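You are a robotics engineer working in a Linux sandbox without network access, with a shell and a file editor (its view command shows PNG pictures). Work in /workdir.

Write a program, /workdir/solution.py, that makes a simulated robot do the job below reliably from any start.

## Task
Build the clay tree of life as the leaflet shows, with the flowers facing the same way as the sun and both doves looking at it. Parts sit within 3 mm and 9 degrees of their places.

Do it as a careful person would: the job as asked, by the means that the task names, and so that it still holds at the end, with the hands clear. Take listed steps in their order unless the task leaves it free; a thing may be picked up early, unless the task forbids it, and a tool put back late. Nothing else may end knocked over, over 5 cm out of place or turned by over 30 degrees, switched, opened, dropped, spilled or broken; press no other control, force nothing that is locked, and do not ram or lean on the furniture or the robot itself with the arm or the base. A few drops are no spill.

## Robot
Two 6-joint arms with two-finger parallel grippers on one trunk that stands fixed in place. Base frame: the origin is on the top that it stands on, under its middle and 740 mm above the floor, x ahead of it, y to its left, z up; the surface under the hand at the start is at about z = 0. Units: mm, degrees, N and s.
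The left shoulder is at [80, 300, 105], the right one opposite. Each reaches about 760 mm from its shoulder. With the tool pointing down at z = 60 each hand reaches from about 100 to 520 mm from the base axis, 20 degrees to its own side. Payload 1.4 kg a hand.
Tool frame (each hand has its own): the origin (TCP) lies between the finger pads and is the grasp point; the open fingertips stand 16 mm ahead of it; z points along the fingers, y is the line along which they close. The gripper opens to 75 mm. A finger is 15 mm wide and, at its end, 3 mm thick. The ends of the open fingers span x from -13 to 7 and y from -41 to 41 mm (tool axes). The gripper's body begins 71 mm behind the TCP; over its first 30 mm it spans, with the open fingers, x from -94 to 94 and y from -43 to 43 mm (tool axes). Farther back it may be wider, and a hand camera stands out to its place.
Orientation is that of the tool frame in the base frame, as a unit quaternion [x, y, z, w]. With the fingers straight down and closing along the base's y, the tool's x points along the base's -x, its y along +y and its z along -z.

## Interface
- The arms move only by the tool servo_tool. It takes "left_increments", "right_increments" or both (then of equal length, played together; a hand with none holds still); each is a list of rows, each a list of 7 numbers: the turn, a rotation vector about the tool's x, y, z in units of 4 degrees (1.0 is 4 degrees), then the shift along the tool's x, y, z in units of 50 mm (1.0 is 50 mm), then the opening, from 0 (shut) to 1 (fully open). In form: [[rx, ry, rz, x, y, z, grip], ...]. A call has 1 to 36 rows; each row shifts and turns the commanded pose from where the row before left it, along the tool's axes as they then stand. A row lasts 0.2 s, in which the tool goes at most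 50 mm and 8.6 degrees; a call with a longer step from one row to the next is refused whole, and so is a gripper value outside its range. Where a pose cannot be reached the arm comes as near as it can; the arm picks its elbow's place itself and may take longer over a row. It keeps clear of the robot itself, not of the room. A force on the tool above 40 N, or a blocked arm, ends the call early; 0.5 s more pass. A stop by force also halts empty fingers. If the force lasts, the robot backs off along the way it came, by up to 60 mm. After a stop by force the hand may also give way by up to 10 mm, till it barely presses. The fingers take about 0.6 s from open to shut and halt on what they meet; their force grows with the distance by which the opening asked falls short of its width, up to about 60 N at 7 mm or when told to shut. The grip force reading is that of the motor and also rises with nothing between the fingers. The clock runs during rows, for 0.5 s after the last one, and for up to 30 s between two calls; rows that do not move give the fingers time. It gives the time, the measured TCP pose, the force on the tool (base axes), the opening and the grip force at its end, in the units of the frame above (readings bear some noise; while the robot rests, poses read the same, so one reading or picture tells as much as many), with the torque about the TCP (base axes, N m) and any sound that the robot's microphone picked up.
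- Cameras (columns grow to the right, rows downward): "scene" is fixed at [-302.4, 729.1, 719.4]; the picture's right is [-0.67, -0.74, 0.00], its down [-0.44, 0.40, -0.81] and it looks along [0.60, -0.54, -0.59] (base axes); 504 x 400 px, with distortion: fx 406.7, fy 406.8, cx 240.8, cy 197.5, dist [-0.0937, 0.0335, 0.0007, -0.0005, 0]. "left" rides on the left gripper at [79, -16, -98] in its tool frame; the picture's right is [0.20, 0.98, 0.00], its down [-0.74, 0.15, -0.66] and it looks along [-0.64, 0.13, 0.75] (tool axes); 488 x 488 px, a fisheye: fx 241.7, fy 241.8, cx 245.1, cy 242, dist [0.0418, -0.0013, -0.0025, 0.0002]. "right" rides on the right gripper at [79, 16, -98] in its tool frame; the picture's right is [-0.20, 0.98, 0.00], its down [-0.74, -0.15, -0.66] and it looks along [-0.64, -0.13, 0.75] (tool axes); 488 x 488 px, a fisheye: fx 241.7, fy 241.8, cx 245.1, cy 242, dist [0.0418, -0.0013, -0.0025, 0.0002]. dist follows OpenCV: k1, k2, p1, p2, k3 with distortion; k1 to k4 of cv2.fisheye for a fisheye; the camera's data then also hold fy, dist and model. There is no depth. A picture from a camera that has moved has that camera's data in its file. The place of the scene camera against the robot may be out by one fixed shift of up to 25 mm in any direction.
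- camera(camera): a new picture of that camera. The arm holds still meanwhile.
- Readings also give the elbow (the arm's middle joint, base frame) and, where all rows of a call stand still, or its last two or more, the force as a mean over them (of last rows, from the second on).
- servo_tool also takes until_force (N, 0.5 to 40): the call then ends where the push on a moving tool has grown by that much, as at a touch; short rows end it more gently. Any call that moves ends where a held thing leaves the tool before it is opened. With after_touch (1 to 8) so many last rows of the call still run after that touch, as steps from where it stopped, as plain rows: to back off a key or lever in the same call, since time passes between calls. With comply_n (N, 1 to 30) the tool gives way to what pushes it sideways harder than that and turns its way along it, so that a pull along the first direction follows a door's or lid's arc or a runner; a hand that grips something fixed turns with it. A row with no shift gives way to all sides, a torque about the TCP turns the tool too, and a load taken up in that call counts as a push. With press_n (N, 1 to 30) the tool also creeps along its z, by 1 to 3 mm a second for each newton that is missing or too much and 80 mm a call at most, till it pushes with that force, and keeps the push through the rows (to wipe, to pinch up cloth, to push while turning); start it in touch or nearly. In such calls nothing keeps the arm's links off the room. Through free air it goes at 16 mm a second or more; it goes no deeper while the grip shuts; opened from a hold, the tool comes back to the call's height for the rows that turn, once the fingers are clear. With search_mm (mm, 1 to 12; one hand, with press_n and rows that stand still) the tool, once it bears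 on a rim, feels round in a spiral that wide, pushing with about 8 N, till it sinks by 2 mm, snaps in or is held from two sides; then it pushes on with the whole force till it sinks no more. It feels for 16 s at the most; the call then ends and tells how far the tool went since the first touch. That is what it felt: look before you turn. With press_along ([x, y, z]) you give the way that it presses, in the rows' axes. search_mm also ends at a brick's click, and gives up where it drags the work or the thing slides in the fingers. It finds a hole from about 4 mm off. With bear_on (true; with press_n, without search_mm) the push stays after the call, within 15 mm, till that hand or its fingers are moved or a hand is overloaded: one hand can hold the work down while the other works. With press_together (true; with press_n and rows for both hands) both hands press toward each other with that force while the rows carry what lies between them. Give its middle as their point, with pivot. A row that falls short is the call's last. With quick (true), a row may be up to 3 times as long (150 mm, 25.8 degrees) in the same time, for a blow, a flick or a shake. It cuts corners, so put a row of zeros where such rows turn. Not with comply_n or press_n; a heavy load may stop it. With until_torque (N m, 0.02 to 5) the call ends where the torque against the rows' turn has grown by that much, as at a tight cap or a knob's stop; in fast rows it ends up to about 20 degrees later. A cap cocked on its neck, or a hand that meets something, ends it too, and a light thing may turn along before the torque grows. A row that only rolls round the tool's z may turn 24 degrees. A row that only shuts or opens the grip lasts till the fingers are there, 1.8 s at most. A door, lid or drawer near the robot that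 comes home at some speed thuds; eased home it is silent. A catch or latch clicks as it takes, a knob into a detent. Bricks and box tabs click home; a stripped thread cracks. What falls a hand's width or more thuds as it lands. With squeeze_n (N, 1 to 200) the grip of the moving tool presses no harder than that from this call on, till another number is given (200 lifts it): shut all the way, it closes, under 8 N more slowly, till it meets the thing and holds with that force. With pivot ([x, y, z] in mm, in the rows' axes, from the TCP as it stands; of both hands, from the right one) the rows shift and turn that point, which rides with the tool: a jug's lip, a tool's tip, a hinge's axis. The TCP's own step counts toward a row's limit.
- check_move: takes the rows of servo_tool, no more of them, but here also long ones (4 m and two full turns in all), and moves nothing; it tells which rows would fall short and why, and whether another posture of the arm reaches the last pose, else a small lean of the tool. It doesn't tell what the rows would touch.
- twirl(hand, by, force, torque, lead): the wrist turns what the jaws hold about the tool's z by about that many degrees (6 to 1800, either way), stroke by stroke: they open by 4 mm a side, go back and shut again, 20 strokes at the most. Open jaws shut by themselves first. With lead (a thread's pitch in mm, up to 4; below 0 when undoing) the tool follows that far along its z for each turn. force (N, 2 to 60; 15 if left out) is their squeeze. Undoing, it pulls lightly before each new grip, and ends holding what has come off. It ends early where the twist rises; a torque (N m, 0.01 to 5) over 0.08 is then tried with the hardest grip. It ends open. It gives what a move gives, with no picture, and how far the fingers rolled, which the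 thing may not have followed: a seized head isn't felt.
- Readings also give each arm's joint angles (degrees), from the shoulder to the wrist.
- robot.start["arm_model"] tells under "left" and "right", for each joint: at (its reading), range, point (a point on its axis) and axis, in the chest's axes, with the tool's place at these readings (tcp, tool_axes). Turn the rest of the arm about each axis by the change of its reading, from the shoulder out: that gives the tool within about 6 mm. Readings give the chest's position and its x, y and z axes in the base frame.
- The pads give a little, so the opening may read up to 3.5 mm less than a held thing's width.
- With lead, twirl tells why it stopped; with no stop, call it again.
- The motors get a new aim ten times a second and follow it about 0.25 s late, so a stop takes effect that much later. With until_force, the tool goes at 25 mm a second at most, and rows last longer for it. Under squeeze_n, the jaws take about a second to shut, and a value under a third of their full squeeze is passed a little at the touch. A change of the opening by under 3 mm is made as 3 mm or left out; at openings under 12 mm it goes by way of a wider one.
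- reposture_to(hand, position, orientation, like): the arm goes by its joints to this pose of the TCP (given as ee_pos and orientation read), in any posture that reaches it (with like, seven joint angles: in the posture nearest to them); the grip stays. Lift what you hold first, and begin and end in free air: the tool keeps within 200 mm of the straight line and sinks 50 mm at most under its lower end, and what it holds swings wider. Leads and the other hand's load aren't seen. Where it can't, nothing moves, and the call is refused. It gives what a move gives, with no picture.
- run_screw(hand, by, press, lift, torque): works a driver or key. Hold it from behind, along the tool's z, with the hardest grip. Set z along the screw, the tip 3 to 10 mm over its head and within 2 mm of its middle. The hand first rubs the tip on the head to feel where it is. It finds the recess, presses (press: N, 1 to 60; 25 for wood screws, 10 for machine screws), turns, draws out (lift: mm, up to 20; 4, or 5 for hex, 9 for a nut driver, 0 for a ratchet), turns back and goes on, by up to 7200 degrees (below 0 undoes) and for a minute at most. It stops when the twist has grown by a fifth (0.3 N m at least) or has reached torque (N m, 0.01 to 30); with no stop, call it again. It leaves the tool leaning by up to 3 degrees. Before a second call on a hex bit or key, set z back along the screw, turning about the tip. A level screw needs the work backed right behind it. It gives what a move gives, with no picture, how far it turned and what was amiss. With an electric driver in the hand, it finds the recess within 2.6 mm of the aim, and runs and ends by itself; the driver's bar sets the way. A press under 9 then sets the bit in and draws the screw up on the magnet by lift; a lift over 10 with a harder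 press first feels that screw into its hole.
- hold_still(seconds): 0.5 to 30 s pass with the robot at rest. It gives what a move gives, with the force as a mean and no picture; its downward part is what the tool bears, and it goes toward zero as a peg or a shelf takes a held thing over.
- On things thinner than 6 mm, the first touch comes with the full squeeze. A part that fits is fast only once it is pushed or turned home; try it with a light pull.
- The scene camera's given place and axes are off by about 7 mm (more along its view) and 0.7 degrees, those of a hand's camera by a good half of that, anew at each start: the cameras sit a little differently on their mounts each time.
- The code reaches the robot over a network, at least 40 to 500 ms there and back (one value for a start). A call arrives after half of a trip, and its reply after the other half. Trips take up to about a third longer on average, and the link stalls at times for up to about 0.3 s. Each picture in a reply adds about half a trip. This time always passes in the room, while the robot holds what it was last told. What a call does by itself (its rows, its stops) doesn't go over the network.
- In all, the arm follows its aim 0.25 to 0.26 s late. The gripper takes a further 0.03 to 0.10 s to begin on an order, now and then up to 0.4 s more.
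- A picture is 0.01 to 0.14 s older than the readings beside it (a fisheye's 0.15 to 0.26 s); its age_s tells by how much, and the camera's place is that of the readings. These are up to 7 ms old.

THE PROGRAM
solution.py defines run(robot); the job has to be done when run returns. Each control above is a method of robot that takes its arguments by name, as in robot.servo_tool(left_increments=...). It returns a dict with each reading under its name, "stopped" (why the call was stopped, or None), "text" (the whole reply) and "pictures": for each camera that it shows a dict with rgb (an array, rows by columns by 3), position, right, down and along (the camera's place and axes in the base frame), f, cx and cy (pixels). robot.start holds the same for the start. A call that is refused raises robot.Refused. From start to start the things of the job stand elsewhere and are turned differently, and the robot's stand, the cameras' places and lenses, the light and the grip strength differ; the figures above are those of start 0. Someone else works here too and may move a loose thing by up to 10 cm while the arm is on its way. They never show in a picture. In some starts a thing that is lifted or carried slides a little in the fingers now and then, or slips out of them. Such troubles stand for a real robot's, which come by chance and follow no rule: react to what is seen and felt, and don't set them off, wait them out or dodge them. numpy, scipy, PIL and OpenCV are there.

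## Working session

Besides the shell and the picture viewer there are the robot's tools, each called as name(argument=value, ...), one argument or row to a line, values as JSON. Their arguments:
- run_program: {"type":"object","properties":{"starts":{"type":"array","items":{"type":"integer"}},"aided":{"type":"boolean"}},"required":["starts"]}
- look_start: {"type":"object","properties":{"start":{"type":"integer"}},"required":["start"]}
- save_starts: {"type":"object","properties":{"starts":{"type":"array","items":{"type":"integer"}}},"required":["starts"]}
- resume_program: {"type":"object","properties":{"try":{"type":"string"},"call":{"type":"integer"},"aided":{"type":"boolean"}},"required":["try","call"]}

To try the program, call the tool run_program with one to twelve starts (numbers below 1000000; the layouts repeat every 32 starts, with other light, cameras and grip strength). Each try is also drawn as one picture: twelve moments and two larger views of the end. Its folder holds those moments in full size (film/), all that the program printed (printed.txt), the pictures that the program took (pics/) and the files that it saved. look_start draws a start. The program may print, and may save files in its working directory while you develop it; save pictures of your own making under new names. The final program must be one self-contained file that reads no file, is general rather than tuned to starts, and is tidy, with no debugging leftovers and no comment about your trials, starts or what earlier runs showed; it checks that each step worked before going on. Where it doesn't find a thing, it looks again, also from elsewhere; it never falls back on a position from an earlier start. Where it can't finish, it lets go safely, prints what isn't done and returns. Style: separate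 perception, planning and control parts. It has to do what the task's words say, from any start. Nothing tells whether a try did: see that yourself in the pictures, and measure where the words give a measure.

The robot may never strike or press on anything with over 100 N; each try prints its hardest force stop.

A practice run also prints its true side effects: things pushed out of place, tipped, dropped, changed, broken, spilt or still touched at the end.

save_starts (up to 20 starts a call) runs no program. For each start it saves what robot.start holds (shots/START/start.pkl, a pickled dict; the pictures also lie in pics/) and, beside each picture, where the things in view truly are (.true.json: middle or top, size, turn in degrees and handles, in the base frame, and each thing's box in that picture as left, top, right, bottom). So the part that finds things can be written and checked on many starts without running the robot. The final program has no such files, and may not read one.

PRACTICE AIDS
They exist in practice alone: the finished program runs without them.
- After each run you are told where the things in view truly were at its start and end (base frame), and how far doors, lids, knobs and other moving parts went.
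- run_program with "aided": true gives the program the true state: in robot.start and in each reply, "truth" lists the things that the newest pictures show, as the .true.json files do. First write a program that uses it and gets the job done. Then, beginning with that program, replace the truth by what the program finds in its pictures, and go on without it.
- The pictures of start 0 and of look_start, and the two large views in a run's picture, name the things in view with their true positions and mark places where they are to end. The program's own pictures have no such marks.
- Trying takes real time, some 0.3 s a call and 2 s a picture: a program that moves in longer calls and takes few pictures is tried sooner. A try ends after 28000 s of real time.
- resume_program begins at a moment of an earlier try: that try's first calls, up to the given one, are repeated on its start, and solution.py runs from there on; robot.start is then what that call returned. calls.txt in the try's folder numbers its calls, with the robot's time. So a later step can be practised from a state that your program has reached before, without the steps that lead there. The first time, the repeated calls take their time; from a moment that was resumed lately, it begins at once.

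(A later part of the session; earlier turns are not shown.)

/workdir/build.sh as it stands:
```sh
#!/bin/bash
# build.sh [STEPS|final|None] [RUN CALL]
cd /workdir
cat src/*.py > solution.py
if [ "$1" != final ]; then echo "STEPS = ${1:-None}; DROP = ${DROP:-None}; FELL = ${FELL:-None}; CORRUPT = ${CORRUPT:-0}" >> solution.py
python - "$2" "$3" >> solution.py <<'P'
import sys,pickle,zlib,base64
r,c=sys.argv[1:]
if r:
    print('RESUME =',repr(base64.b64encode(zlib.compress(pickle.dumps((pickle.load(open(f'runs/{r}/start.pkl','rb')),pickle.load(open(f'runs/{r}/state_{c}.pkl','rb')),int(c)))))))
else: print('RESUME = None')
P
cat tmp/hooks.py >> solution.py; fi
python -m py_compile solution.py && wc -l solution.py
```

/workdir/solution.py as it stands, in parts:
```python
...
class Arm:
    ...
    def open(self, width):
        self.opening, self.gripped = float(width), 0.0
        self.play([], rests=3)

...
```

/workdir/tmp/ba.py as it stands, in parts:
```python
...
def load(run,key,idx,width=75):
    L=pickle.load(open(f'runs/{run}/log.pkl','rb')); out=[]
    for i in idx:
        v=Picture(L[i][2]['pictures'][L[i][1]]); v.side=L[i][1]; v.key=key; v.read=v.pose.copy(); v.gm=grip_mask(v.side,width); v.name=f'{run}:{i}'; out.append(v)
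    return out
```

```bash
cd /workdir; for s in 62 67 69 75; do echo == $s; grep -E "FILL|corrupt|LEFT|touch|TROUBLE" runs/040_start$s/log.txt | sed -E 's/ lean [^ ]+ yaw [^ ]+//' | cut -c1-100; done
```

```text
== 62
19 FILL green bough [ 0.   0.  34.2] time 86.1
75 LEFT 0.3 origin -0.1,-0.1,0.2
78 FILL apple [62.1  0.  32.9] time 197.5
90 NOTE corrupt -7
109 LEFT 17.9 origin 0.9,-0.2,17.3
127 NOTE touch tip 2.8,-2.9,2.5 inhand 6.4,0.5,20.1 sd 2.1
127 touched tip 3.0,-2.9,0.0 inhand 7.1,0.4,22.6 sd 2.8
149 LEFT -0.3 origin -0.3,0.2,-0.1
152 FILL pink flower [ 0.  80.1 32.9] time 332.3
167 NOTE corrupt -7
187 LEFT 18.0 origin -2.3,-0.1,18.1
205 NOTE touch tip -4.4,-3.5,3.8 inhand 12.9,-0.5,22.4 sd 2.1
205 touched tip -4.3,-3.9,0.0 inhand 14.1,-0.5,26.0 sd 2.9
228 LEFT -0.0 origin -0.1,0.9,0.6
231 FILL pink flower [  0.  -80.1  32.9] time 469.3
248 NOTE corrupt -7
268 LEFT 19.6 origin 1.6,2.2,18.1
282 NOTE touch tip 3.6,2.6,3.6 inhand 10.3,0.7,22.9 sd 2.0
282 touched tip 3.7,2.9,0.0 inhand 11.5,0.6,26.3 sd 2.9
302 LEFT 0.5 origin -0.1,-0.1,0.5
305 FILL candle [  0.  123.2  33.3] time 594.6
319 NOTE corrupt -7
354 LEFT 12.9 origin 1.4,0.7,12.3
375 NOTE touch tip 4.9,-2.4,2.6 inhand 38.9,0.9,40.4 sd 3.4
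375 touched tip 5.0,-2.1,0.0 inhand 40.4,0.9,42.5 sd 3.7
408 LEFT 14.4 origin -0.3,-0.4,14.6
438 LEFT inf origin 0.6,-4.6,-8.5
456 LEFT -4.9 origin -3.2,-7.5,-0.8
459 FILL candle [   0.  -123.2   33.3] time 845.2
470 NOTE corrupt -7
491 LEFT 18.0 origin -3.4,-0.9,19.9
505 NOTE touch tip 3.8,-1.9,6.2 inhand 26.3,0.8,47.6 sd 2.1
505 touched tip 4.1,-1.2,0.0 inhand 28.3,0.7,53.4 sd 3.4
541 LEFT -0.6 origin 0.1,-0.9,0.0
== 67
19 FILL green bough [ 0.   0.  34.2] time 81.7
80 LEFT 0.1 origin -0.1,0.1,0.1
83 FILL apple [62.1  0.  32.9] time 191.6
95 NOTE corrupt 7
115 LEFT 10.0 origin -1.4,0.7,10.9
134 NOTE touch tip -0.1,-4.1,-2.1 inhand 1.0,-0.7,28.1 sd 2.2
134 touched tip -0.3,-4.1,-0.0 inhand 0.4,-0.7,26.1 sd 3.0
156 LEFT -0.1 origin 0.5,-0.3,-0.3
159 FILL pink flower [ 0.  80.1 32.9] time 317.1
177 NOTE corrupt -7
202 LEFT 0.7 origin -1.1,5.8,4.8
205 FILL pink flower [  0.  -80.1  32.9] time 404.6
219 NOTE corrupt 7
236 LEFT 12.1 origin 2.0,0.8,11.4
254 NOTE touch tip 3.7,-0.8,-2.0 inhand 4.3,-0.6,30.2 sd 2.3
254 touched tip 3.3,-3.5,-0.1 inhand 6.1,-0.3,27.6 sd 1.0
284 LEFT 1.1 origin -0.0,1.9,-0.0
287 FILL candle [  0.  123.2  33.3] time 528.5
301 NOTE corrupt -7
331 LEFT -1.9 origin -2.7,-6.8,1.7
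334 FILL candle [   0.  -123.2   33.3] time 621.0
347 NOTE corrupt 7
368 LEFT 11.9 origin 1.1,0.9,10.9
388 NOTE touch tip 2.2,-2.6,-2.6 inhand 17.7,-1.0,60.3 sd 2.3
388 touched tip 2.1,-2.7,-0.0 inhand 16.8,-0.9,57.9 sd 3.7
415 LEFT 0.4 origin 0.5,0.8,-0.3
== 69
19 FILL green bough [ 0.   0.  34.2] time 86.8
74 LEFT 0.3 origin 0.2,-0.2,0.1
77 FILL apple [62.1  0.  32.9] time 196.2
90 NOTE corrupt -7
111 LEFT 16.5 origin -1.3,-0.4,17.3
129 NOTE touch tip 1.4,-3.8,2.5 inhand 6.3,0.4,20.0 sd 2.1
129 touched tip 1.7,-3.8,0.0 inhand 6.9,0.4,22.5 sd 2.8
154 LEFT -0.2 origin -0.3,-0.1,-0.1
157 FILL pink flower [ 0.  80.1 32.9] time 344.4
172 NOTE corrupt 7
189 LEFT 12.5 origin 1.2,-1.2,11.6
207 NOTE touch tip -3.8,1.1,-0.6 inhand 6.0,0.4,29.3 sd 2.1
207 touched tip -3.9,2.0,-0.0 inhand 6.6,0.2,28.5 sd 0.9
243 LEFT 1.0 origin 0.3,-1.2,0.2
246 FILL pink flower [  0.  -80.1  32.9] time 487.2
261 NOTE corrupt 7
282 LEFT 12.2 origin -1.3,1.2,11.6
301 NOTE touch tip 3.7,-2.4,-1.0 inhand 5.5,-0.6,29.2 sd 2.1
301 touched tip 3.5,-3.8,-0.1 inhand 6.5,-0.3,27.8 sd 0.9
330 LEFT 1.0 origin -0.0,1.5,0.0
333 FILL candle [  0.  123.2  33.3] time 628.2
346 NOTE corrupt 7
377 LEFT 13.2 origin -2.3,-0.0,13.7
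396 NOTE touch tip 4.4,-1.1,-1.4 inhand 30.9,-1.0,53.2 sd 2.5
396 touched tip 3.8,-2.5,-0.1 inhand 31.2,-0.8,51.3 sd 1.9
426 LEFT 14.7 origin -1.0,0.7,14.5
448 LEFT inf origin 1.9,3.6,-8.3
477 LEFT 11.5 origin -4.8,-1.7,13.2
500 NOTE touch tip -6.3,0.5,-0.6 inhand 33.1,-0.7,50.5 sd 3.8
500 touched tip -6.4,0.2,-0.0 inhand 33.0,-0.6,49.8 sd 2.5
529 LEFT 14.0 origin 0.3,-1.2,14.5
553 LEFT 0.3 origin 0.6,1.7,-0.6
556 FILL candle [   0.  -123.2   33.3] time 985.6
568 NOTE corrupt -7
596 LEFT -0.9 origin -3.8,-4.6,4.2
== 75
19 FILL green bough [ 0.   0.  34.2] time 83.7
81 LEFT 0.2 origin 0.1,-0.1,0.2
84 FILL apple [62.1  0.  32.9] time 192.0
99 NOTE corrupt 7
121 LEFT 9.7 origin -1.0,0.4,10.4
140 NOTE touch tip 0.4,-4.5,-2.3 inhand 1.8,-0.7,28.8 sd 2.2
140 touched tip 0.2,-4.5,-0.0 inhand 1.2,-0.7,26.6 sd 3.0
165 LEFT 0.0 origin 0.7,-0.1,-0.4
168 FILL pink flower [ 0.  80.1 32.9] time 322.8
183 NOTE corrupt -7
205 LEFT 9.2 origin -1.1,5.6,12.7
219 NOTE touch tip -3.7,-2.8,3.5 inhand 10.4,-0.7,21.5 sd 2.1
219 touched tip -3.6,-3.1,0.0 inhand 11.5,-0.7,24.8 sd 2.8
246 LEFT 2.5 origin -0.3,-0.3,2.3
249 FILL pink flower [  0.  -80.1  32.9] time 446.4
262 NOTE corrupt -7
284 LEFT 17.9 origin 0.7,-1.0,18.6
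298 NOTE touch tip 4.2,1.5,3.6 inhand 7.8,0.6,22.5 sd 2.1
298 touched tip 4.2,1.8,0.0 inhand 8.6,0.5,26.0 sd 2.8
319 LEFT 2.0 origin -0.2,1.8,0.6
322 FILL candle [  0.  123.2  33.3] time 557.9
334 NOTE corrupt 7
362 LEFT inf origin -3.9,1.5,13.9
387 NOTE touch tip 3.8,-1.7,-0.8 inhand 30.6,-0.9,53.1 sd 3.4
387 touched tip 3.6,-2.1,-0.0 inhand 30.4,-0.9,52.2 sd 2.1
410 LEFT inf origin -1.6,-11.6,-12.8
433 LEFT inf origin -5.0,4.5,15.7
453 LEFT inf origin -3.7,-9.1,-13.7
469 NOTE touch tip -8.9,2.2,4.1 inhand 25.3,-1.2,51.0 sd 2.8
469 touched tip -8.9,2.4,0.0 inhand 27.8,-1.3,54.2 sd 3.8
498 LEFT inf origin 6.5,-3.2,14.6
521 LEFT 1.1 origin 1.3,2.9,-0.3
524 FILL candle [   0.  -123.2   33.3] time 855.2
538 NOTE corrupt -7
560 LEFT 21.3 origin -0.2,1.9,20.0
576 NOTE touch tip 4.2,-1.2,5.8 inhand 24.9,0.2,49.3 sd 2.1
576 touched tip 4.5,-0.7,0.0 inhand 26.8,0.2,54.8 sd 3.4
614 LEFT 0.2 origin 0.4,0.3,-0.2
```

```bash
cd /workdir; cp -r src tmp/src_040; ./build.sh final; grep -nE "open\(|pickle|print\(|truth|import " solution.py | grep -v "arm.open\|def open"; awk 'length>120' solution.py; sed -n 1,40p solution.py
```

```text
2269 solution.py
12:import copy
13:from collections import namedtuple
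14:from contextlib import suppress
15:from functools import lru_cache, partial
16:from itertools import product, takewhile
18:import cv2
19:import numpy as np
20:from scipy.optimize import least_squares
21:from scipy.spatial import cKDTree
22:from scipy.spatial.transform import Rotation
1102:        self.imprints[name] = Imprint(self.picture, drawing.item == names.index(name))
2239:            print(f'The {place.kind} may not sit quite right.')
2252:                print('Not seen on the tree:', ', '.join(missing))
2254:            print(f'Stopped, since {trouble}. Not done:', ', '.join(place.kind for place in todo))
"""Builds the clay tree of life with two arms.

Parts of the program:
  geometry    poses and the shapes of the parts and of the gripper
  perception  fits those shapes to the pictures of the hand cameras
  planning    arm kinematics, clearances, grips, viewpoints and paths
  control     arm motion, picking, inserting and the leaflet's steps

Poses are 4 x 4 matrices in mm. A part's own frame has z up, its origin under
its hub or collar, and its faces toward x and -x.
"""
import copy
from collections import namedtuple
from contextlib import suppress
from functools import lru_cache, partial
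from itertools import product, takewhile

import cv2
import numpy as np
from scipy.optimize import least_squares
from scipy.spatial import cKDTree
from scipy.spatial.transform import Rotation


# ======================================================================
# Geometry
# ======================================================================

def rotation(vector):
    return cv2.Rodrigues(np.asarray(vector, float))[0]


def rotvec(matrix):
    return Rotation.from_matrix(matrix[:3, :3]).as_rotvec()


def pose(position=(0, 0, 0), axes=None):
    out = np.eye(4)
    out[:3, 3] = position
    if axes is not None:
```

run_program(
  starts=[76,77,78,79,80,81,82,83,84,85,86,87],
)

```text
start 76: the program ran to its end; ended at 1480 s after 767 calls; force stops 0; side effects: none; picture: runs/041_start76/film.png
truly, at the start (base frame, mm): green bough middle [370.0, 385.0, 32.0], turned -90.0 degrees; teal bough middle [230.0, 315.0, 26.0], turned -90.0 degrees; sun crown middle [175.0, 457.0, 48.0], turned -90.0 degrees; orange bead middle [250.0, 500.0, 25.0], turned -90.0 degrees; orange bead middle [250.0, 428.0, 25.0], turned -90.0 degrees; candle middle [385.0, -180.0, 44.0], turned -83.0 degrees; candle middle [402.0, -323.0, 44.0], turned -83.0 degrees; pink flower middle [340.0, -330.0, 34.0], turned -83.0 degrees; pink flower middle [200.0, -201.0, 34.0], turned -83.0 degrees; red clay apple middle [323.0, -187.0, 31.0], turned -83.0 degrees; red clay apple middle [217.0, -344.0, 31.0], turned -83.0 degrees; yellow flower middle [270.0, -266.0, 34.0], turned -83.0 degrees; yellow flower middle [262.0, -194.0, 34.0], turned -83.0 degrees; blue flower middle [209.0, -273.0, 34.0], turned -83.0 degrees; blue flower middle [332.0, -259.0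, 34.0], turned -83.0 degrees; white dove middle [393.0, -252.0, 32.0], turned -83.0 degrees
truly, at the end (base frame, mm): green bough middle [221.0, 90.0, 57.0], turned 90.0 degrees; teal bough middle [220.0, 90.0, 109.0], turned -90.0 degrees; sun crown middle [221.0, 90.0, 189.0], turned -90.0 degrees; orange bead middle [221.0, 90.0, 76.0], turned -25.0 degrees; orange bead middle [221.0, 90.0, 134.0], turned -75.0 degrees; candle middle [221.0, 213.0, 106.0], turned -81.0 degrees; candle middle [221.0, -33.0, 106.0], turned -84.0 degrees; pink flower middle [220.0, 10.0, 79.0], turned -90.0 degrees; pink flower middle [221.0, 170.0, 79.0], turned -90.0 degrees; red clay apple middle [159.0, 90.0, 76.0], turned 0.0 degrees; red clay apple middle [283.0, 90.0, 76.0], turned -90.0 degrees; yellow flower middle [189.0, 39.0, 137.0], turned -90.0 degrees; yellow flower middle [189.0, 143.0, 137.0], turned -90.0 degrees; blue flower middle [252.0, 39.0, 137.0], turned -90.0 degrees; blue flower middle [251.0, 143.0, 137.0], turned -89.0 degrees; white dove middle [221.0, 144.0, 193.0], turned -90.0 degrees

start 77: the program ran to its end; ended at 1458 s after 746 calls; force stops 0; side effects: none; picture: runs/041_start77/film.png
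truly, at the start (base frame, mm): green bough middle [356.0, 383.0, 32.0], turned -90.0 degrees; teal bough middle [216.0, 312.0, 26.0], turned -90.0 degrees; sun crown middle [160.0, 454.0, 48.0], turned -90.0 degrees; orange bead middle [235.0, 497.0, 25.0], turned -90.0 degrees; orange bead middle [235.0, 425.0, 25.0], turned -90.0 degrees; candle middle [386.0, -183.0, 44.0], turned -96.0 degrees; candle middle [372.0, -326.0, 44.0], turned -96.0 degrees; pink flower middle [310.0, -320.0, 34.0], turned -96.0 degrees; pink flower middle [201.0, -164.0, 34.0], turned -96.0 degrees; red clay apple middle [324.0, -176.0, 31.0], turned -96.0 degrees; red clay apple middle [187.0, -307.0, 31.0], turned -96.0 degrees; yellow flower middle [255.0, -242.0, 34.0], turned -96.0 degrees; yellow flower middle [263.0, -170.0, 34.0], turned -96.0 degrees; blue flower middle [194.0, -236.0, 34.0], turned -96.0 degrees; blue flower middle [317.0, -248.0, 34.0], turned -96.0 degrees; white dove middle [379.0, -254.0, 32.0], turned -96.0 degrees
truly, at the end (base frame, mm): green bough middle [220.0, 90.0, 57.0], turned -90.0 degrees; teal bough middle [220.0, 90.0, 109.0], turned -90.0 degrees; sun crown middle [220.0, 91.0, 189.0], turned -89.0 degrees; orange bead middle [220.0, 90.0, 134.0], turned -91.0 degrees; orange bead middle [221.0, 90.0, 76.0], turned 165.0 degrees; candle middle [219.0, -33.0, 106.0], turned -95.0 degrees; candle middle [221.0, 213.0, 106.0], turned -84.0 degrees; pink flower middle [220.0, 10.0, 79.0], turned -90.0 degrees; pink flower middle [221.0, 171.0, 79.0], turned -90.0 degrees; red clay apple middle [158.0, 91.0, 76.0], turned 0.0 degrees; yellow flower middle [189.0, 142.0, 137.0], turned -90.0 degrees; yellow flower middle [189.0, 38.0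, 137.0], turned -90.0 degrees; blue flower middle [251.0, 142.0, 137.0], turned -90.0 degrees; blue flower middle [251.0, 38.0, 137.0], turned -90.0 degrees; white dove middle [219.0, 145.0, 193.0], turned -89.0 degrees; white dove middle [221.0, 37.0, 193.0], turned 90.0 degrees

start 78: the program ran to its end; ended at 1488 s after 748 calls; force stops 0; side effects: none; picture: runs/041_start78/film.png
truly, at the start (base frame, mm): green bough middle [357.0, 389.0, 32.0], turned -85.0 degrees; teal bough middle [223.0, 308.0, 26.0], turned -85.0 degrees; sun crown middle [157.0, 445.0, 48.0], turned -85.0 degrees; orange bead middle [229.0, 494.0, 25.0], turned -85.0 degrees; orange bead middle [234.0, 422.0, 25.0], turned -85.0 degrees; candle middle [380.0, -168.0, 44.0], turned -90.0 degrees; candle middle [379.0, -312.0, 44.0], turned -90.0 degrees; pink flower middle [317.0, -312.0, 34.0], turned -90.0 degrees; pink flower middle [194.0, -167.0, 34.0], turned -90.0 degrees; red clay apple middle [318.0, -168.0, 31.0], turned -90.0 degrees; red clay apple middle [193.0, -311.0, 31.0], turned -90.0 degrees; yellow flower middle [256.0, -239.0, 34.0], turned -90.0 degrees; yellow flower middle [256.0, -167.0, 34.0], turned -90.0 degrees; blue flower middle [194.0, -239.0, 34.0], turned -90.0 degrees; blue flower middle [318.0, -240.0, 34.0], turned -90.0 degrees; white dove middle [380.0, -240.0, 32.0], turned -90.0 degrees
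truly, at the end (base frame, mm): green bough middle [220.0, 90.0, 57.0], turned -90.0 degrees; teal bough middle [220.0, 90.0, 109.0], turned -90.0 degrees; sun crown middle [220.0, 90.0, 189.0], turned -90.0 degrees; orange bead middle [221.0, 90.0, 134.0], turned -86.0 degrees; orange bead middle [220.0, 90.0, 76.0], turned 168.0 degrees; candle middle [220.0, -33.0, 106.0], turned -91.0 degrees; candle middle [220.0, 213.0, 106.0], turned -91.0 degrees; pink flower middle [220.0, 10.0, 79.0], turned -90.0 degrees; pink flower middle [220.0, 170.0, 79.0], turned -90.0 degrees; red clay apple middle [282.0, 90.0, 76.0], turned -90.0 degrees; red clay apple middle [158.0, 90.0, 76.0], turned -1.0 degrees; yellow flower middle [189.0, 142.0, 137.0], turned -90.0 degrees; yellow flower middle [189.0, 38.0, 137.0], turned -90.0 degrees; blue flower middle [251.0, 142.0, 137.0], turned -90.0 degrees; blue flower middle [251.0, 38.0, 137.0], turned -90.0 degrees; white dove middle [220.0, 144.0, 193.0], turned -90.0 degrees

start 79: the program ran to its end; ended at 1516 s after 761 calls; force stops 0; side effects: none; picture: runs/041_start79/film.png
truly, at the start (base frame, mm): green bough middle [370.0, 385.0, 32.0], turned -90.0 degrees; teal bough middle [230.0, 315.0, 26.0], turned -90.0 degrees; sun crown middle [175.0, 457.0, 48.0], turned -90.0 degrees; orange bead middle [250.0, 500.0, 25.0], turned -90.0 degrees; orange bead middle [250.0, 428.0, 25.0], turned -90.0 degrees; candle middle [390.0, -180.0, 44.0], turned -94.0 degrees; candle middle [378.0, -323.0, 44.0], turned -94.0 degrees; pink flower middle [317.0, -318.0, 34.0], turned -94.0 degrees; pink flower middle [204.0, -165.0, 34.0], turned -94.0 degrees; red clay apple middle [328.0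, -175.0, 31.0], turned -94.0 degrees; red clay apple middle [193.0, -309.0, 31.0], turned -94.0 degrees; yellow flower middle [260.0, -242.0, 34.0], turned -94.0 degrees; yellow flower middle [266.0, -170.0, 34.0], turned -94.0 degrees; blue flower middle [199.0, -237.0, 34.0], turned -94.0 degrees; blue flower middle [322.0, -246.0, 34.0], turned -94.0 degrees; white dove middle [384.0, -251.0, 32.0], turned -94.0 degrees
truly, at the end (base frame, mm): green bough middle [220.0, 90.0, 57.0], turned -90.0 degrees; teal bough middle [220.0, 90.0, 109.0], turned -90.0 degrees; sun crown middle [220.0, 90.0, 189.0], turned -90.0 degrees; orange bead middle [220.0, 91.0, 134.0], turned -92.0 degrees; orange bead middle [220.0, 90.0, 76.0], turned 162.0 degrees; candle middle [220.0, -33.0, 106.0], turned -94.0 degrees; candle middle [220.0, 213.0, 106.0], turned -80.0 degrees; pink flower middle [220.0, 11.0, 79.0], turned -90.0 degrees; pink flower middle [220.0, 170.0, 79.0], turned -90.0 degrees; red clay apple middle [282.0, 90.0, 76.0], turned -90.0 degrees; red clay apple middle [158.0, 91.0, 76.0], turned 0.0 degrees; yellow flower middle [189.0, 143.0, 137.0], turned -90.0 degrees; yellow flower middle [188.0, 39.0, 137.0], turned -90.0 degrees; blue flower middle [251.0, 142.0, 137.0], turned -90.0 degrees; blue flower middle [251.0, 38.0, 137.0], turned -90.0 degrees; white dove middle [220.0, 144.0, 193.0], turned -90.0 degrees

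start 80: the program ran to its end; ended at 1492 s after 783 calls; force stops 0; side effects: none; picture: runs/041_start80/film.png
truly, at the start (base frame, mm): green bough middle [370.0, 385.0, 32.0], turned -90.0 degrees; teal bough middle [230.0, 315.0, 26.0], turned -90.0 degrees; sun crown middle [175.0, 457.0, 48.0], turned -90.0 degrees; orange bead middle [250.0, 500.0, 25.0], turned -90.0 degrees; orange bead middle [250.0, 428.0, 25.0], turned -90.0 degrees; candle middle [378.0, -182.0, 44.0], turned -91.0 degrees; candle middle [375.0, -326.0, 44.0], turned -91.0 degrees; pink flower middle [313.0, -324.0, 34.0], turned -91.0 degrees; pink flower middle [192.0, -177.0, 34.0], turned -91.0 degrees; red clay apple middle [316.0, -180.0, 31.0], turned -91.0 degrees; red clay apple middle [189.0, -321.0, 31.0], turned -91.0 degrees; yellow flower middle [252.0, -251.0, 34.0], turned -91.0 degrees; yellow flower middle [254.0, -179.0, 34.0], turned -91.0 degrees; blue flower middle [190.0, -249.0, 34.0], turned -91.0 degrees; blue flower middle [314.0, -252.0, 34.0], turned -91.0 degrees; white dove middle [376.0, -254.0, 32.0], turned -91.0 degrees
truly, at the end (base frame, mm): green bough middle [220.0, 90.0, 57.0], turned -90.0 degrees; teal bough middle [220.0, 90.0, 109.0], turned -90.0 degrees; sun crown middle [220.0, 90.0, 189.0], turned -90.0 degrees; orange bead middle [221.0, 91.0, 134.0], turned -90.0 degrees; orange bead middle [221.0, 90.0, 76.0], turned 166.0 degrees; candle middle [219.0, -33.0, 106.0], turned -91.0 degrees; candle middle [221.0, 213.0, 106.0], turned -80.0 degrees; pink flower middle [220.0, 10.0, 79.0], turned -90.0 degrees; pink flower middle [220.0, 170.0, 79.0], turned -90.0 degrees; red clay apple middle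 [158.0, 91.0, 76.0], turned 89.0 degrees; yellow flower middle [188.0, 142.0, 137.0], turned -89.0 degrees; yellow flower middle [189.0, 38.0, 137.0], turned -90.0 degrees; blue flower middle [252.0, 38.0, 137.0], turned -89.0 degrees; blue flower middle [250.0, 143.0, 137.0], turned -89.0 degrees; white dove middle [220.0, 144.0, 193.0], turned -90.0 degrees; white dove middle [220.0, 37.0, 193.0], turned 90.0 degrees

start 81: the program ran to its end; ended at 1447 s after 753 calls; force stops 0; side effects: none; picture: runs/041_start81/film.png
truly, at the start (base frame, mm): green bough middle [370.0, 385.0, 32.0], turned -90.0 degrees; teal bough middle [230.0, 315.0, 26.0], turned -90.0 degrees; sun crown middle [175.0, 457.0, 48.0], turned -90.0 degrees; orange bead middle [250.0, 500.0, 25.0], turned -90.0 degrees; orange bead middle [250.0, 428.0, 25.0], turned -90.0 degrees; candle middle [377.0, -154.0, 44.0], turned -86.0 degrees; candle middle [388.0, -297.0, 44.0], turned -86.0 degrees; pink flower middle [326.0, -302.0, 34.0], turned -86.0 degrees; pink flower middle [192.0, -168.0, 34.0], turned -86.0 degrees; red clay apple middle [315.0, -158.0, 31.0], turned -86.0 degrees; red clay apple middle [203.0, -312.0, 31.0], turned -86.0 degrees; yellow flower middle [259.0, -235.0, 34.0], turned -86.0 degrees; yellow flower middle [253.0, -163.0, 34.0], turned -86.0 degrees; blue flower middle [197.0, -240.0, 34.0], turned -86.0 degrees; blue flower middle [321.0, -230.0, 34.0], turned -86.0 degrees; white dove middle [383.0, -226.0, 32.0], turned -86.0 degrees
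truly, at the end (base frame, mm): green bough middle [220.0, 90.0, 57.0], turned -90.0 degrees; teal bough middle [220.0, 90.0, 109.0], turned -90.0 degrees; sun crown middle [220.0, 90.0, 189.0], turned -90.0 degrees; orange bead middle [221.0, 90.0, 134.0], turned -91.0 degrees; orange bead middle [220.0, 90.0, 76.0], turned 162.0 degrees; candle middle [220.0, -33.0, 106.0], turned -86.0 degrees; candle middle [220.0, 213.0, 106.0], turned -85.0 degrees; pink flower middle [219.0, 10.0, 79.0], turned -90.0 degrees; pink flower middle [220.0, 170.0, 79.0], turned -90.0 degrees; red clay apple middle [282.0, 90.0, 76.0], turned -90.0 degrees; red clay apple middle [158.0, 91.0, 76.0], turned 0.0 degrees; yellow flower middle [189.0, 143.0, 137.0], turned -90.0 degrees; yellow flower middle [189.0, 39.0, 137.0], turned -90.0 degrees; blue flower middle [251.0, 142.0, 137.0], turned -90.0 degrees; blue flower middle [251.0, 38.0, 137.0], turned -90.0 degrees; white dove middle [220.0, 144.0, 193.0], turned -90.0 degrees

start 82: the program ran to its end; ended at 1406 s after 769 calls; force stops 0; side effects: none; picture: runs/041_start82/film.png
truly, at the start (base frame, mm): green bough middle [370.0, 385.0, 32.0], turned -90.0 degrees; teal bough middle [230.0, 315.0, 26.0], turned -90.0 degrees; sun crown middle [175.0, 457.0, 48.0], turned -90.0 degrees; orange bead middle [250.0, 500.0, 25.0], turned -90.0 degrees; orange bead middle [250.0, 428.0, 25.0], turned -90.0 degrees; candle middle [403.0, -200.0, 44.0], turned -100.0 degrees; candle middle [378.0, -342.0, 44.0], turned -100.0 degrees; pink flower middle [317.0, -332.0, 34.0], turned -100.0 degrees; pink flower middle [219.0, -169.0, 34.0], turned -100.0 degrees; red clay apple middle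 [341.0, -190.0, 31.0], turned -100.0 degrees; red clay apple middle [195.0, -311.0, 31.0], turned -100.0 degrees; yellow flower middle [268.0, -250.0, 34.0], turned -100.0 degrees; yellow flower middle [280.0, -179.0, 34.0], turned -100.0 degrees; blue flower middle [207.0, -240.0, 34.0], turned -100.0 degrees; blue flower middle [329.0, -261.0, 34.0], turned -100.0 degrees; white dove middle [390.0, -271.0, 32.0], turned -100.0 degrees
truly, at the end (base frame, mm): green bough middle [220.0, 90.0, 57.0], turned -90.0 degrees; teal bough middle [220.0, 90.0, 109.0], turned -90.0 degrees; sun crown middle [220.0, 90.0, 189.0], turned -89.0 degrees; orange bead middle [221.0, 91.0, 134.0], turned -92.0 degrees; orange bead middle [221.0, 90.0, 76.0], turned 162.0 degrees; candle middle [220.0, -33.0, 106.0], turned -100.0 degrees; candle middle [220.0, 213.0, 106.0], turned -86.0 degrees; pink flower middle [220.0, 10.0, 79.0], turned -90.0 degrees; pink flower middle [220.0, 170.0, 79.0], turned -90.0 degrees; red clay apple middle [282.0, 90.0, 76.0], turned -90.0 degrees; red clay apple middle [158.0, 90.0, 76.0], turned 0.0 degrees; yellow flower middle [189.0, 142.0, 137.0], turned -90.0 degrees; yellow flower middle [189.0, 38.0, 137.0], turned -90.0 degrees; blue flower middle [251.0, 142.0, 137.0], turned -90.0 degrees; blue flower middle [251.0, 38.0, 137.0], turned -90.0 degrees; white dove middle [220.0, 144.0, 193.0], turned -89.0 degrees

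start 83: the program ran to its end; ended at 1598 s after 756 calls; force stops 0; side effects: none; picture: runs/041_start83/film.png
truly, at the start (base frame, mm): green bough middle [393.0, 444.0, 32.0], turned -86.0 degrees; teal bough middle [258.0, 365.0, 26.0], turned -86.0 degrees; sun crown middle [194.0, 503.0, 48.0], turned -86.0 degrees; orange bead middle [266.0, 551.0, 25.0], turned -86.0 degrees; orange bead middle [271.0, 479.0, 25.0], turned -86.0 degrees; candle middle [431.0, -144.0, 44.0], turned -89.0 degrees; candle middle [434.0, -288.0, 44.0], turned -89.0 degrees; pink flower middle [372.0, -290.0, 34.0], turned -89.0 degrees; pink flower middle [245.0, -148.0, 34.0], turned -89.0 degrees; red clay apple middle [369.0, -146.0, 31.0], turned -89.0 degrees; red clay apple middle [248.0, -292.0, 31.0], turned -89.0 degrees; yellow flower middle [308.0, -219.0, 34.0], turned -89.0 degrees; yellow flower middle [307.0, -147.0, 34.0], turned -89.0 degrees; blue flower middle [246.0, -220.0, 34.0], turned -89.0 degrees; blue flower middle [370.0, -218.0, 34.0], turned -89.0 degrees; white dove middle [432.0, -216.0, 32.0], turned -89.0 degrees
truly, at the end (base frame, mm): green bough middle [270.0, 140.0, 57.0], turned 91.0 degrees; teal bough middle [270.0, 140.0, 109.0], turned -90.0 degrees; sun crown middle [270.0, 140.0, 189.0], turned -90.0 degrees; orange bead middle [271.0, 140.0, 134.0], turned -88.0 degrees; orange bead middle [271.0, 140.0, 76.0], turned -177.0 degrees; candle middle [269.0, 263.0, 106.0], turned -93.0 degrees; candle middle [272.0, 17.0, 106.0], turned -88.0 degrees; pink flower middle [271.0, 60.0, 79.0], turned -89.0 degrees; pink flower middle [269.0, 220.0, 79.0], turned -89.0 degrees; red clay apple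 middle [332.0, 141.0, 76.0], turned -89.0 degrees; red clay apple middle [208.0, 139.0, 76.0], turned -89.0 degrees; yellow flower middle [239.0, 88.0, 137.0], turned -90.0 degrees; yellow flower middle [239.0, 192.0, 137.0], turned -90.0 degrees; blue flower middle [301.0, 192.0, 137.0], turned -90.0 degrees; blue flower middle [301.0, 88.0, 137.0], turned -90.0 degrees; white dove middle [270.0, 194.0, 193.0], turned -90.0 degrees

start 84: the program ran to its end; ended at 1428 s after 754 calls; force stops 0; side effects: none; picture: runs/041_start84/film.png
truly, at the start (base frame, mm): green bough middle [370.0, 385.0, 32.0], turned -90.0 degrees; teal bough middle [230.0, 315.0, 26.0], turned -90.0 degrees; sun crown middle [175.0, 457.0, 48.0], turned -90.0 degrees; orange bead middle [250.0, 500.0, 25.0], turned -90.0 degrees; orange bead middle [250.0, 428.0, 25.0], turned -90.0 degrees; candle middle [389.0, -185.0, 44.0], turned -85.0 degrees; candle middle [401.0, -328.0, 44.0], turned -85.0 degrees; pink flower middle [339.0, -333.0, 34.0], turned -85.0 degrees; pink flower middle [203.0, -200.0, 34.0], turned -85.0 degrees; red clay apple middle [327.0, -190.0, 31.0], turned -85.0 degrees; red clay apple middle [215.0, -344.0, 31.0], turned -85.0 degrees; yellow flower middle [271.0, -267.0, 34.0], turned -85.0 degrees; yellow flower middle [265.0, -195.0, 34.0], turned -85.0 degrees; blue flower middle [209.0, -272.0, 34.0], turned -85.0 degrees; blue flower middle [333.0, -262.0, 34.0], turned -85.0 degrees; white dove middle [395.0, -256.0, 32.0], turned -85.0 degrees
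truly, at the end (base frame, mm): green bough middle [220.0, 90.0, 57.0], turned -90.0 degrees; teal bough middle [220.0, 90.0, 109.0], turned -90.0 degrees; sun crown middle [220.0, 90.0, 189.0], turned -90.0 degrees; orange bead middle [220.0, 89.0, 134.0], turned -93.0 degrees; orange bead middle [220.0, 90.0, 76.0], turned 158.0 degrees; candle middle [220.0, 213.0, 106.0], turned -84.0 degrees; candle middle [220.0, -33.0, 106.0], turned -85.0 degrees; pink flower middle [220.0, 10.0, 79.0], turned -90.0 degrees; pink flower middle [220.0, 170.0, 79.0], turned -90.0 degrees; red clay apple middle [158.0, 91.0, 76.0], turned 0.0 degrees; red clay apple middle [282.0, 90.0, 76.0], turned -90.0 degrees; yellow flower middle [189.0, 39.0, 137.0], turned -90.0 degrees; yellow flower middle [189.0, 142.0, 137.0], turned -90.0 degrees; blue flower middle [251.0, 38.0, 137.0], turned -90.0 degrees; blue flower middle [251.0, 142.0, 137.0], turned -90.0 degrees; white dove middle [220.0, 145.0, 193.0], turned -90.0 degrees

start 85: the program ran to its end; ended at 1567 s after 795 calls; force stops 0; side effects: none; picture: runs/041_start85/film.png
truly, at the start (base frame, mm): green bough middle [370.0, 385.0, 32.0], turned -90.0 degrees; teal bough middle [230.0, 315.0, 26.0], turned -90.0 degrees; sun crown middle [175.0, 457.0, 48.0], turned -90.0 degrees; orange bead middle [250.0, 500.0, 25.0], turned -90.0 degrees; orange bead middle [250.0, 428.0, 25.0], turned -90.0 degrees; candle middle [389.0, -165.0, 44.0], turned -90.0 degrees; candle middle [389.0, -309.0, 44.0], turned -90.0 degrees; pink flower middle [327.0, -309.0, 34.0], turned -90.0 degrees; pink flower middle [203.0, -165.0, 34.0], turned -90.0 degrees; red clay apple middle [327.0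, -165.0, 31.0], turned -90.0 degrees; red clay apple middle [203.0, -309.0, 31.0], turned -90.0 degrees; yellow flower middle [265.0, -237.0, 34.0], turned -90.0 degrees; yellow flower middle [265.0, -165.0, 34.0], turned -90.0 degrees; blue flower middle [203.0, -237.0, 34.0], turned -90.0 degrees; blue flower middle [327.0, -237.0, 34.0], turned -90.0 degrees; white dove middle [389.0, -237.0, 32.0], turned -90.0 degrees
truly, at the end (base frame, mm): green bough middle [217.0, 89.0, 57.0], turned -92.0 degrees; teal bough middle [216.0, 89.0, 109.0], turned -91.0 degrees; sun crown middle [216.0, 89.0, 189.0], turned -92.0 degrees; orange bead middle [217.0, 89.0, 134.0], turned -99.0 degrees; orange bead middle [217.0, 89.0, 76.0], turned 161.0 degrees; candle middle [213.0, -33.0, 106.0], turned -92.0 degrees; candle middle [220.0, 212.0, 106.0], turned -89.0 degrees; pink flower middle [214.0, 9.0, 79.0], turned -92.0 degrees; pink flower middle [219.0, 169.0, 79.0], turned -92.0 degrees; red clay apple middle [278.0, 88.0, 76.0], turned -92.0 degrees; red clay apple middle [154.0, 91.0, 76.0], turned -2.0 degrees; yellow flower middle [187.0, 142.0, 137.0], turned -91.0 degrees; yellow flower middle [184.0, 38.0, 137.0], turned -91.0 degrees; blue flower middle [248.0, 141.0, 137.0], turned -91.0 degrees; blue flower middle [246.0, 37.0, 137.0], turned -91.0 degrees; white dove middle [218.0, 144.0, 193.0], turned -91.0 degrees

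start 86: the program ran to its end; ended at 1559 s after 754 calls; force stops 0; side effects: none; picture: runs/041_start86/film.png
truly, at the start (base frame, mm): green bough middle [370.0, 385.0, 32.0], turned -90.0 degrees; teal bough middle [230.0, 315.0, 26.0], turned -90.0 degrees; sun crown middle [175.0, 457.0, 48.0], turned -90.0 degrees; orange bead middle [250.0, 500.0, 25.0], turned -90.0 degrees; orange bead middle [250.0, 428.0, 25.0], turned -90.0 degrees; candle middle [387.0, -175.0, 44.0], turned -92.0 degrees; candle middle [382.0, -319.0, 44.0], turned -92.0 degrees; pink flower middle [320.0, -317.0, 34.0], turned -92.0 degrees; pink flower middle [201.0, -169.0, 34.0], turned -92.0 degrees; red clay apple middle [325.0, -173.0, 31.0], turned -92.0 degrees; red clay apple middle [196.0, -313.0, 31.0], turned -92.0 degrees; yellow flower middle [261.0, -243.0, 34.0], turned -92.0 degrees; yellow flower middle [263.0, -171.0, 34.0], turned -92.0 degrees; blue flower middle [199.0, -241.0, 34.0], turned -92.0 degrees; blue flower middle [323.0, -245.0, 34.0], turned -92.0 degrees; white dove middle [385.0, -247.0, 32.0], turned -92.0 degrees
truly, at the end (base frame, mm): green bough middle [220.0, 90.0, 57.0], turned -90.0 degrees; teal bough middle [220.0, 90.0, 109.0], turned -90.0 degrees; sun crown middle [220.0, 90.0, 189.0], turned -90.0 degrees; orange bead middle [219.0, 90.0, 134.0], turned -91.0 degrees; orange bead middle [220.0, 90.0, 76.0], turned 160.0 degrees; candle middle [220.0, -33.0, 106.0], turned -92.0 degrees; candle middle [220.0, 213.0, 106.0], turned -78.0 degrees; pink flower middle [220.0, 10.0, 79.0], turned -90.0 degrees; pink flower middle [220.0, 170.0, 79.0], turned -90.0 degrees; red clay apple middle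 [282.0, 90.0, 76.0], turned -90.0 degrees; red clay apple middle [158.0, 90.0, 76.0], turned 0.0 degrees; yellow flower middle [189.0, 142.0, 137.0], turned -90.0 degrees; yellow flower middle [189.0, 38.0, 137.0], turned -90.0 degrees; blue flower middle [251.0, 142.0, 137.0], turned -90.0 degrees; blue flower middle [251.0, 38.0, 137.0], turned -90.0 degrees; white dove middle [220.0, 144.0, 193.0], turned -90.0 degrees

start 87: the program ran to its end; ended at 1457 s after 762 calls; force stops 0; side effects: none; picture: runs/041_start87/film.png
truly, at the start (base frame, mm): green bough middle [355.0, 390.0, 32.0], turned -87.0 degrees; teal bough middle [219.0, 313.0, 26.0], turned -87.0 degrees; sun crown middle [157.0, 452.0, 48.0], turned -87.0 degrees; orange bead middle [229.0, 499.0, 25.0], turned -87.0 degrees; orange bead middle [233.0, 427.0, 25.0], turned -87.0 degrees; candle middle [404.0, -193.0, 44.0], turned -92.0 degrees; candle middle [400.0, -337.0, 44.0], turned -92.0 degrees; pink flower middle [338.0, -335.0, 34.0], turned -92.0 degrees; pink flower middle [218.0, -188.0, 34.0], turned -92.0 degrees; red clay apple middle [342.0, -191.0, 31.0], turned -92.0 degrees; red clay apple middle [214.0, -332.0, 31.0], turned -92.0 degrees; yellow flower middle [278.0, -261.0, 34.0], turned -92.0 degrees; yellow flower middle [280.0, -189.0, 34.0], turned -92.0 degrees; blue flower middle [216.0, -260.0, 34.0], turned -92.0 degrees; blue flower middle [340.0, -263.0, 34.0], turned -92.0 degrees; white dove middle [402.0, -265.0, 32.0], turned -92.0 degrees
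truly, at the end (base frame, mm): green bough middle [220.0, 90.0, 57.0], turned -90.0 degrees; teal bough middle [220.0, 90.0, 109.0], turned -91.0 degrees; sun crown middle [220.0, 90.0, 189.0], turned -90.0 degrees; orange bead middle [221.0, 90.0, 134.0], turned -87.0 degrees; orange bead middle [221.0, 90.0, 76.0], turned 168.0 degrees; candle middle [220.0, 213.0, 106.0], turned -93.0 degrees; candle middle [220.0, -33.0, 106.0], turned -92.0 degrees; pink flower middle [220.0, 10.0, 79.0], turned -90.0 degrees; pink flower middle [220.0, 170.0, 79.0], turned -90.0 degrees; red clay apple middle [158.0, 90.0, 76.0], turned 0.0 degrees; yellow flower middle [188.0, 39.0, 137.0], turned -91.0 degrees; yellow flower middle [190.0, 142.0, 137.0], turned -91.0 degrees; blue flower middle [252.0, 141.0, 137.0], turned -91.0 degrees; blue flower middle [250.0, 38.0, 137.0], turned -93.0 degrees; white dove middle [221.0, 144.0, 193.0], turned -90.0 degrees; white dove middle [220.0, 36.0, 193.0], turned 90.0 degrees
```

```bash
cd /workdir; cat src/*.py | cmp - solution.py && echo "solution == final build"; for d in runs/041_*; do echo "== $d: $(cat $d/printed.txt | head -5)"; done; ls runs/041_start76 runs/041_start76/film; ls runs/041_start76/pics | tail -5; tail -5 runs/041_start76/calls.txt; python -c "
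from PIL import Image; import glob
for f in ['runs/041_start76/film.png']+sorted(glob.glob('runs/041_start76/film/*'))[-3:]: print(f, Image.open(f).size)"
```

```text
solution == final build
== runs/041_start76: 
== runs/041_start77: 
== runs/041_start78: 
== runs/041_start79: 
== runs/041_start80: 
== runs/041_start81: 
== runs/041_start82: 
== runs/041_start83: 
== runs/041_start84: 
== runs/041_start85: 
== runs/041_start86: 
== runs/041_start87: 
runs/041_start76:
calls.txt
film
film.png
pics
printed.txt
solution.py

runs/041_start76/film:
00_0s.png
01_65s.png
02_119s.png
03_173s.png
04_256s.png
05_378s.png
06_473s.png
07_649s.png
08_899s.png
09_1114s.png
10_1309s.png
11_1480s.png
816_right.png
818_right.json
818_right.png
820_right.json
820_right.png
763 1465.2 s camera
764 1470.2 s servo_tool
765 1470.4 s camera
766 1478.9 s servo_tool
767 1480.1 s servo_tool
runs/041_start76/film.png (1280, 1000)
runs/041_start76/film/09_1114s.png (640, 400)
runs/041_start76/film/10_1309s.png (640, 400)
runs/041_start76/film/11_1480s.png (640, 400)
```

View /workdir/runs/041_start85/film.png

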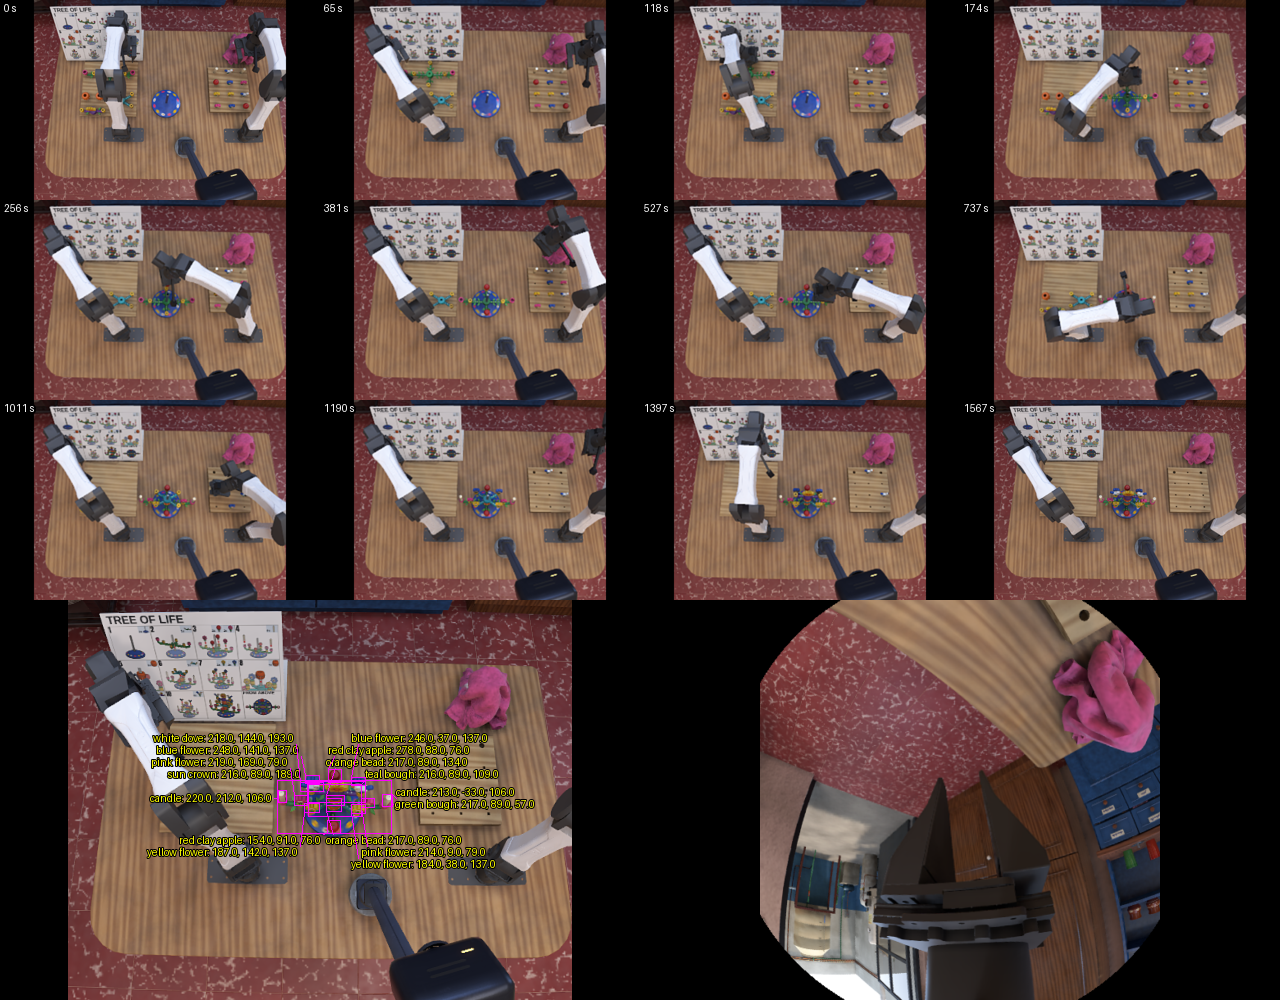

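```bash
cd /workdir; cat > tmp/fin.py <<'E'
import glob,json,sys,numpy as np,cv2
from PIL import Image
run=sys.argv[1]; which=int(sys.argv[2]); tiles=[]
for d in sorted(glob.glob(f'runs/{run}_*')):
    s=int(d.split('start')[1]); foot=np.array([270,140.]) if s%32 in (7,19) else np.array([220,90.])
    ps=sorted(glob.glob(d+'/pics/*.png'),key=lambda p:int(p.split('/')[-1].split('_')[0]))
    p=ps[which]; j=json.load(open(p[:-4]+'.json')); im=np.array(Image.open(p).convert('RGB'))
    R=np.array([j['right'],j['down'],j['along']]); c=np.array(j['position']); t=np.r_[foot,135]-c; dist=np.linalg.norm(t)
    a=t/dist; r=np.cross(a,[0,0,1]); r/=np.linalg.norm(r); dn=np.cross(a,r)
    N=400; u,v=np.meshgrid(*[np.linspace(-150,150,N)/dist]*2)
    q=(a+u[...,None]*r+v[...,None]*dn)@R.T
    rho=np.hypot(q[...,0],q[...,1]); th=np.arctan2(rho,q[...,2]); k=j['dist']
    td=th*(1+k[0]*th**2+k[1]*th**4+k[2]*th**6+k[3]*th**8); f=j.get('f',j.get('fx'))
    o=cv2.remap(im,(j['cx']+f*td*q[...,0]/rho).astype('f4'),(j['cy']+f*td*q[...,1]/rho).astype('f4'),cv2.INTER_CUBIC)
    o=np.ascontiguousarray((255*(o/255)**0.8).astype('u1')); cv2.putText(o,str(s),(5,22),0,0.8,(255,255,255),2); tiles.append(o)
Image.fromarray(np.vstack([np.hstack(tiles[i:i+4]) for i in range(0,12,4)])).save(f'tmp/fin{-which}.png')
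E
python tmp/fin.py 041 -1; python tmp/fin.py 041 -3; ls tmp/fin*.png
```

```text
tmp/fin1.png
tmp/fin3.png
```

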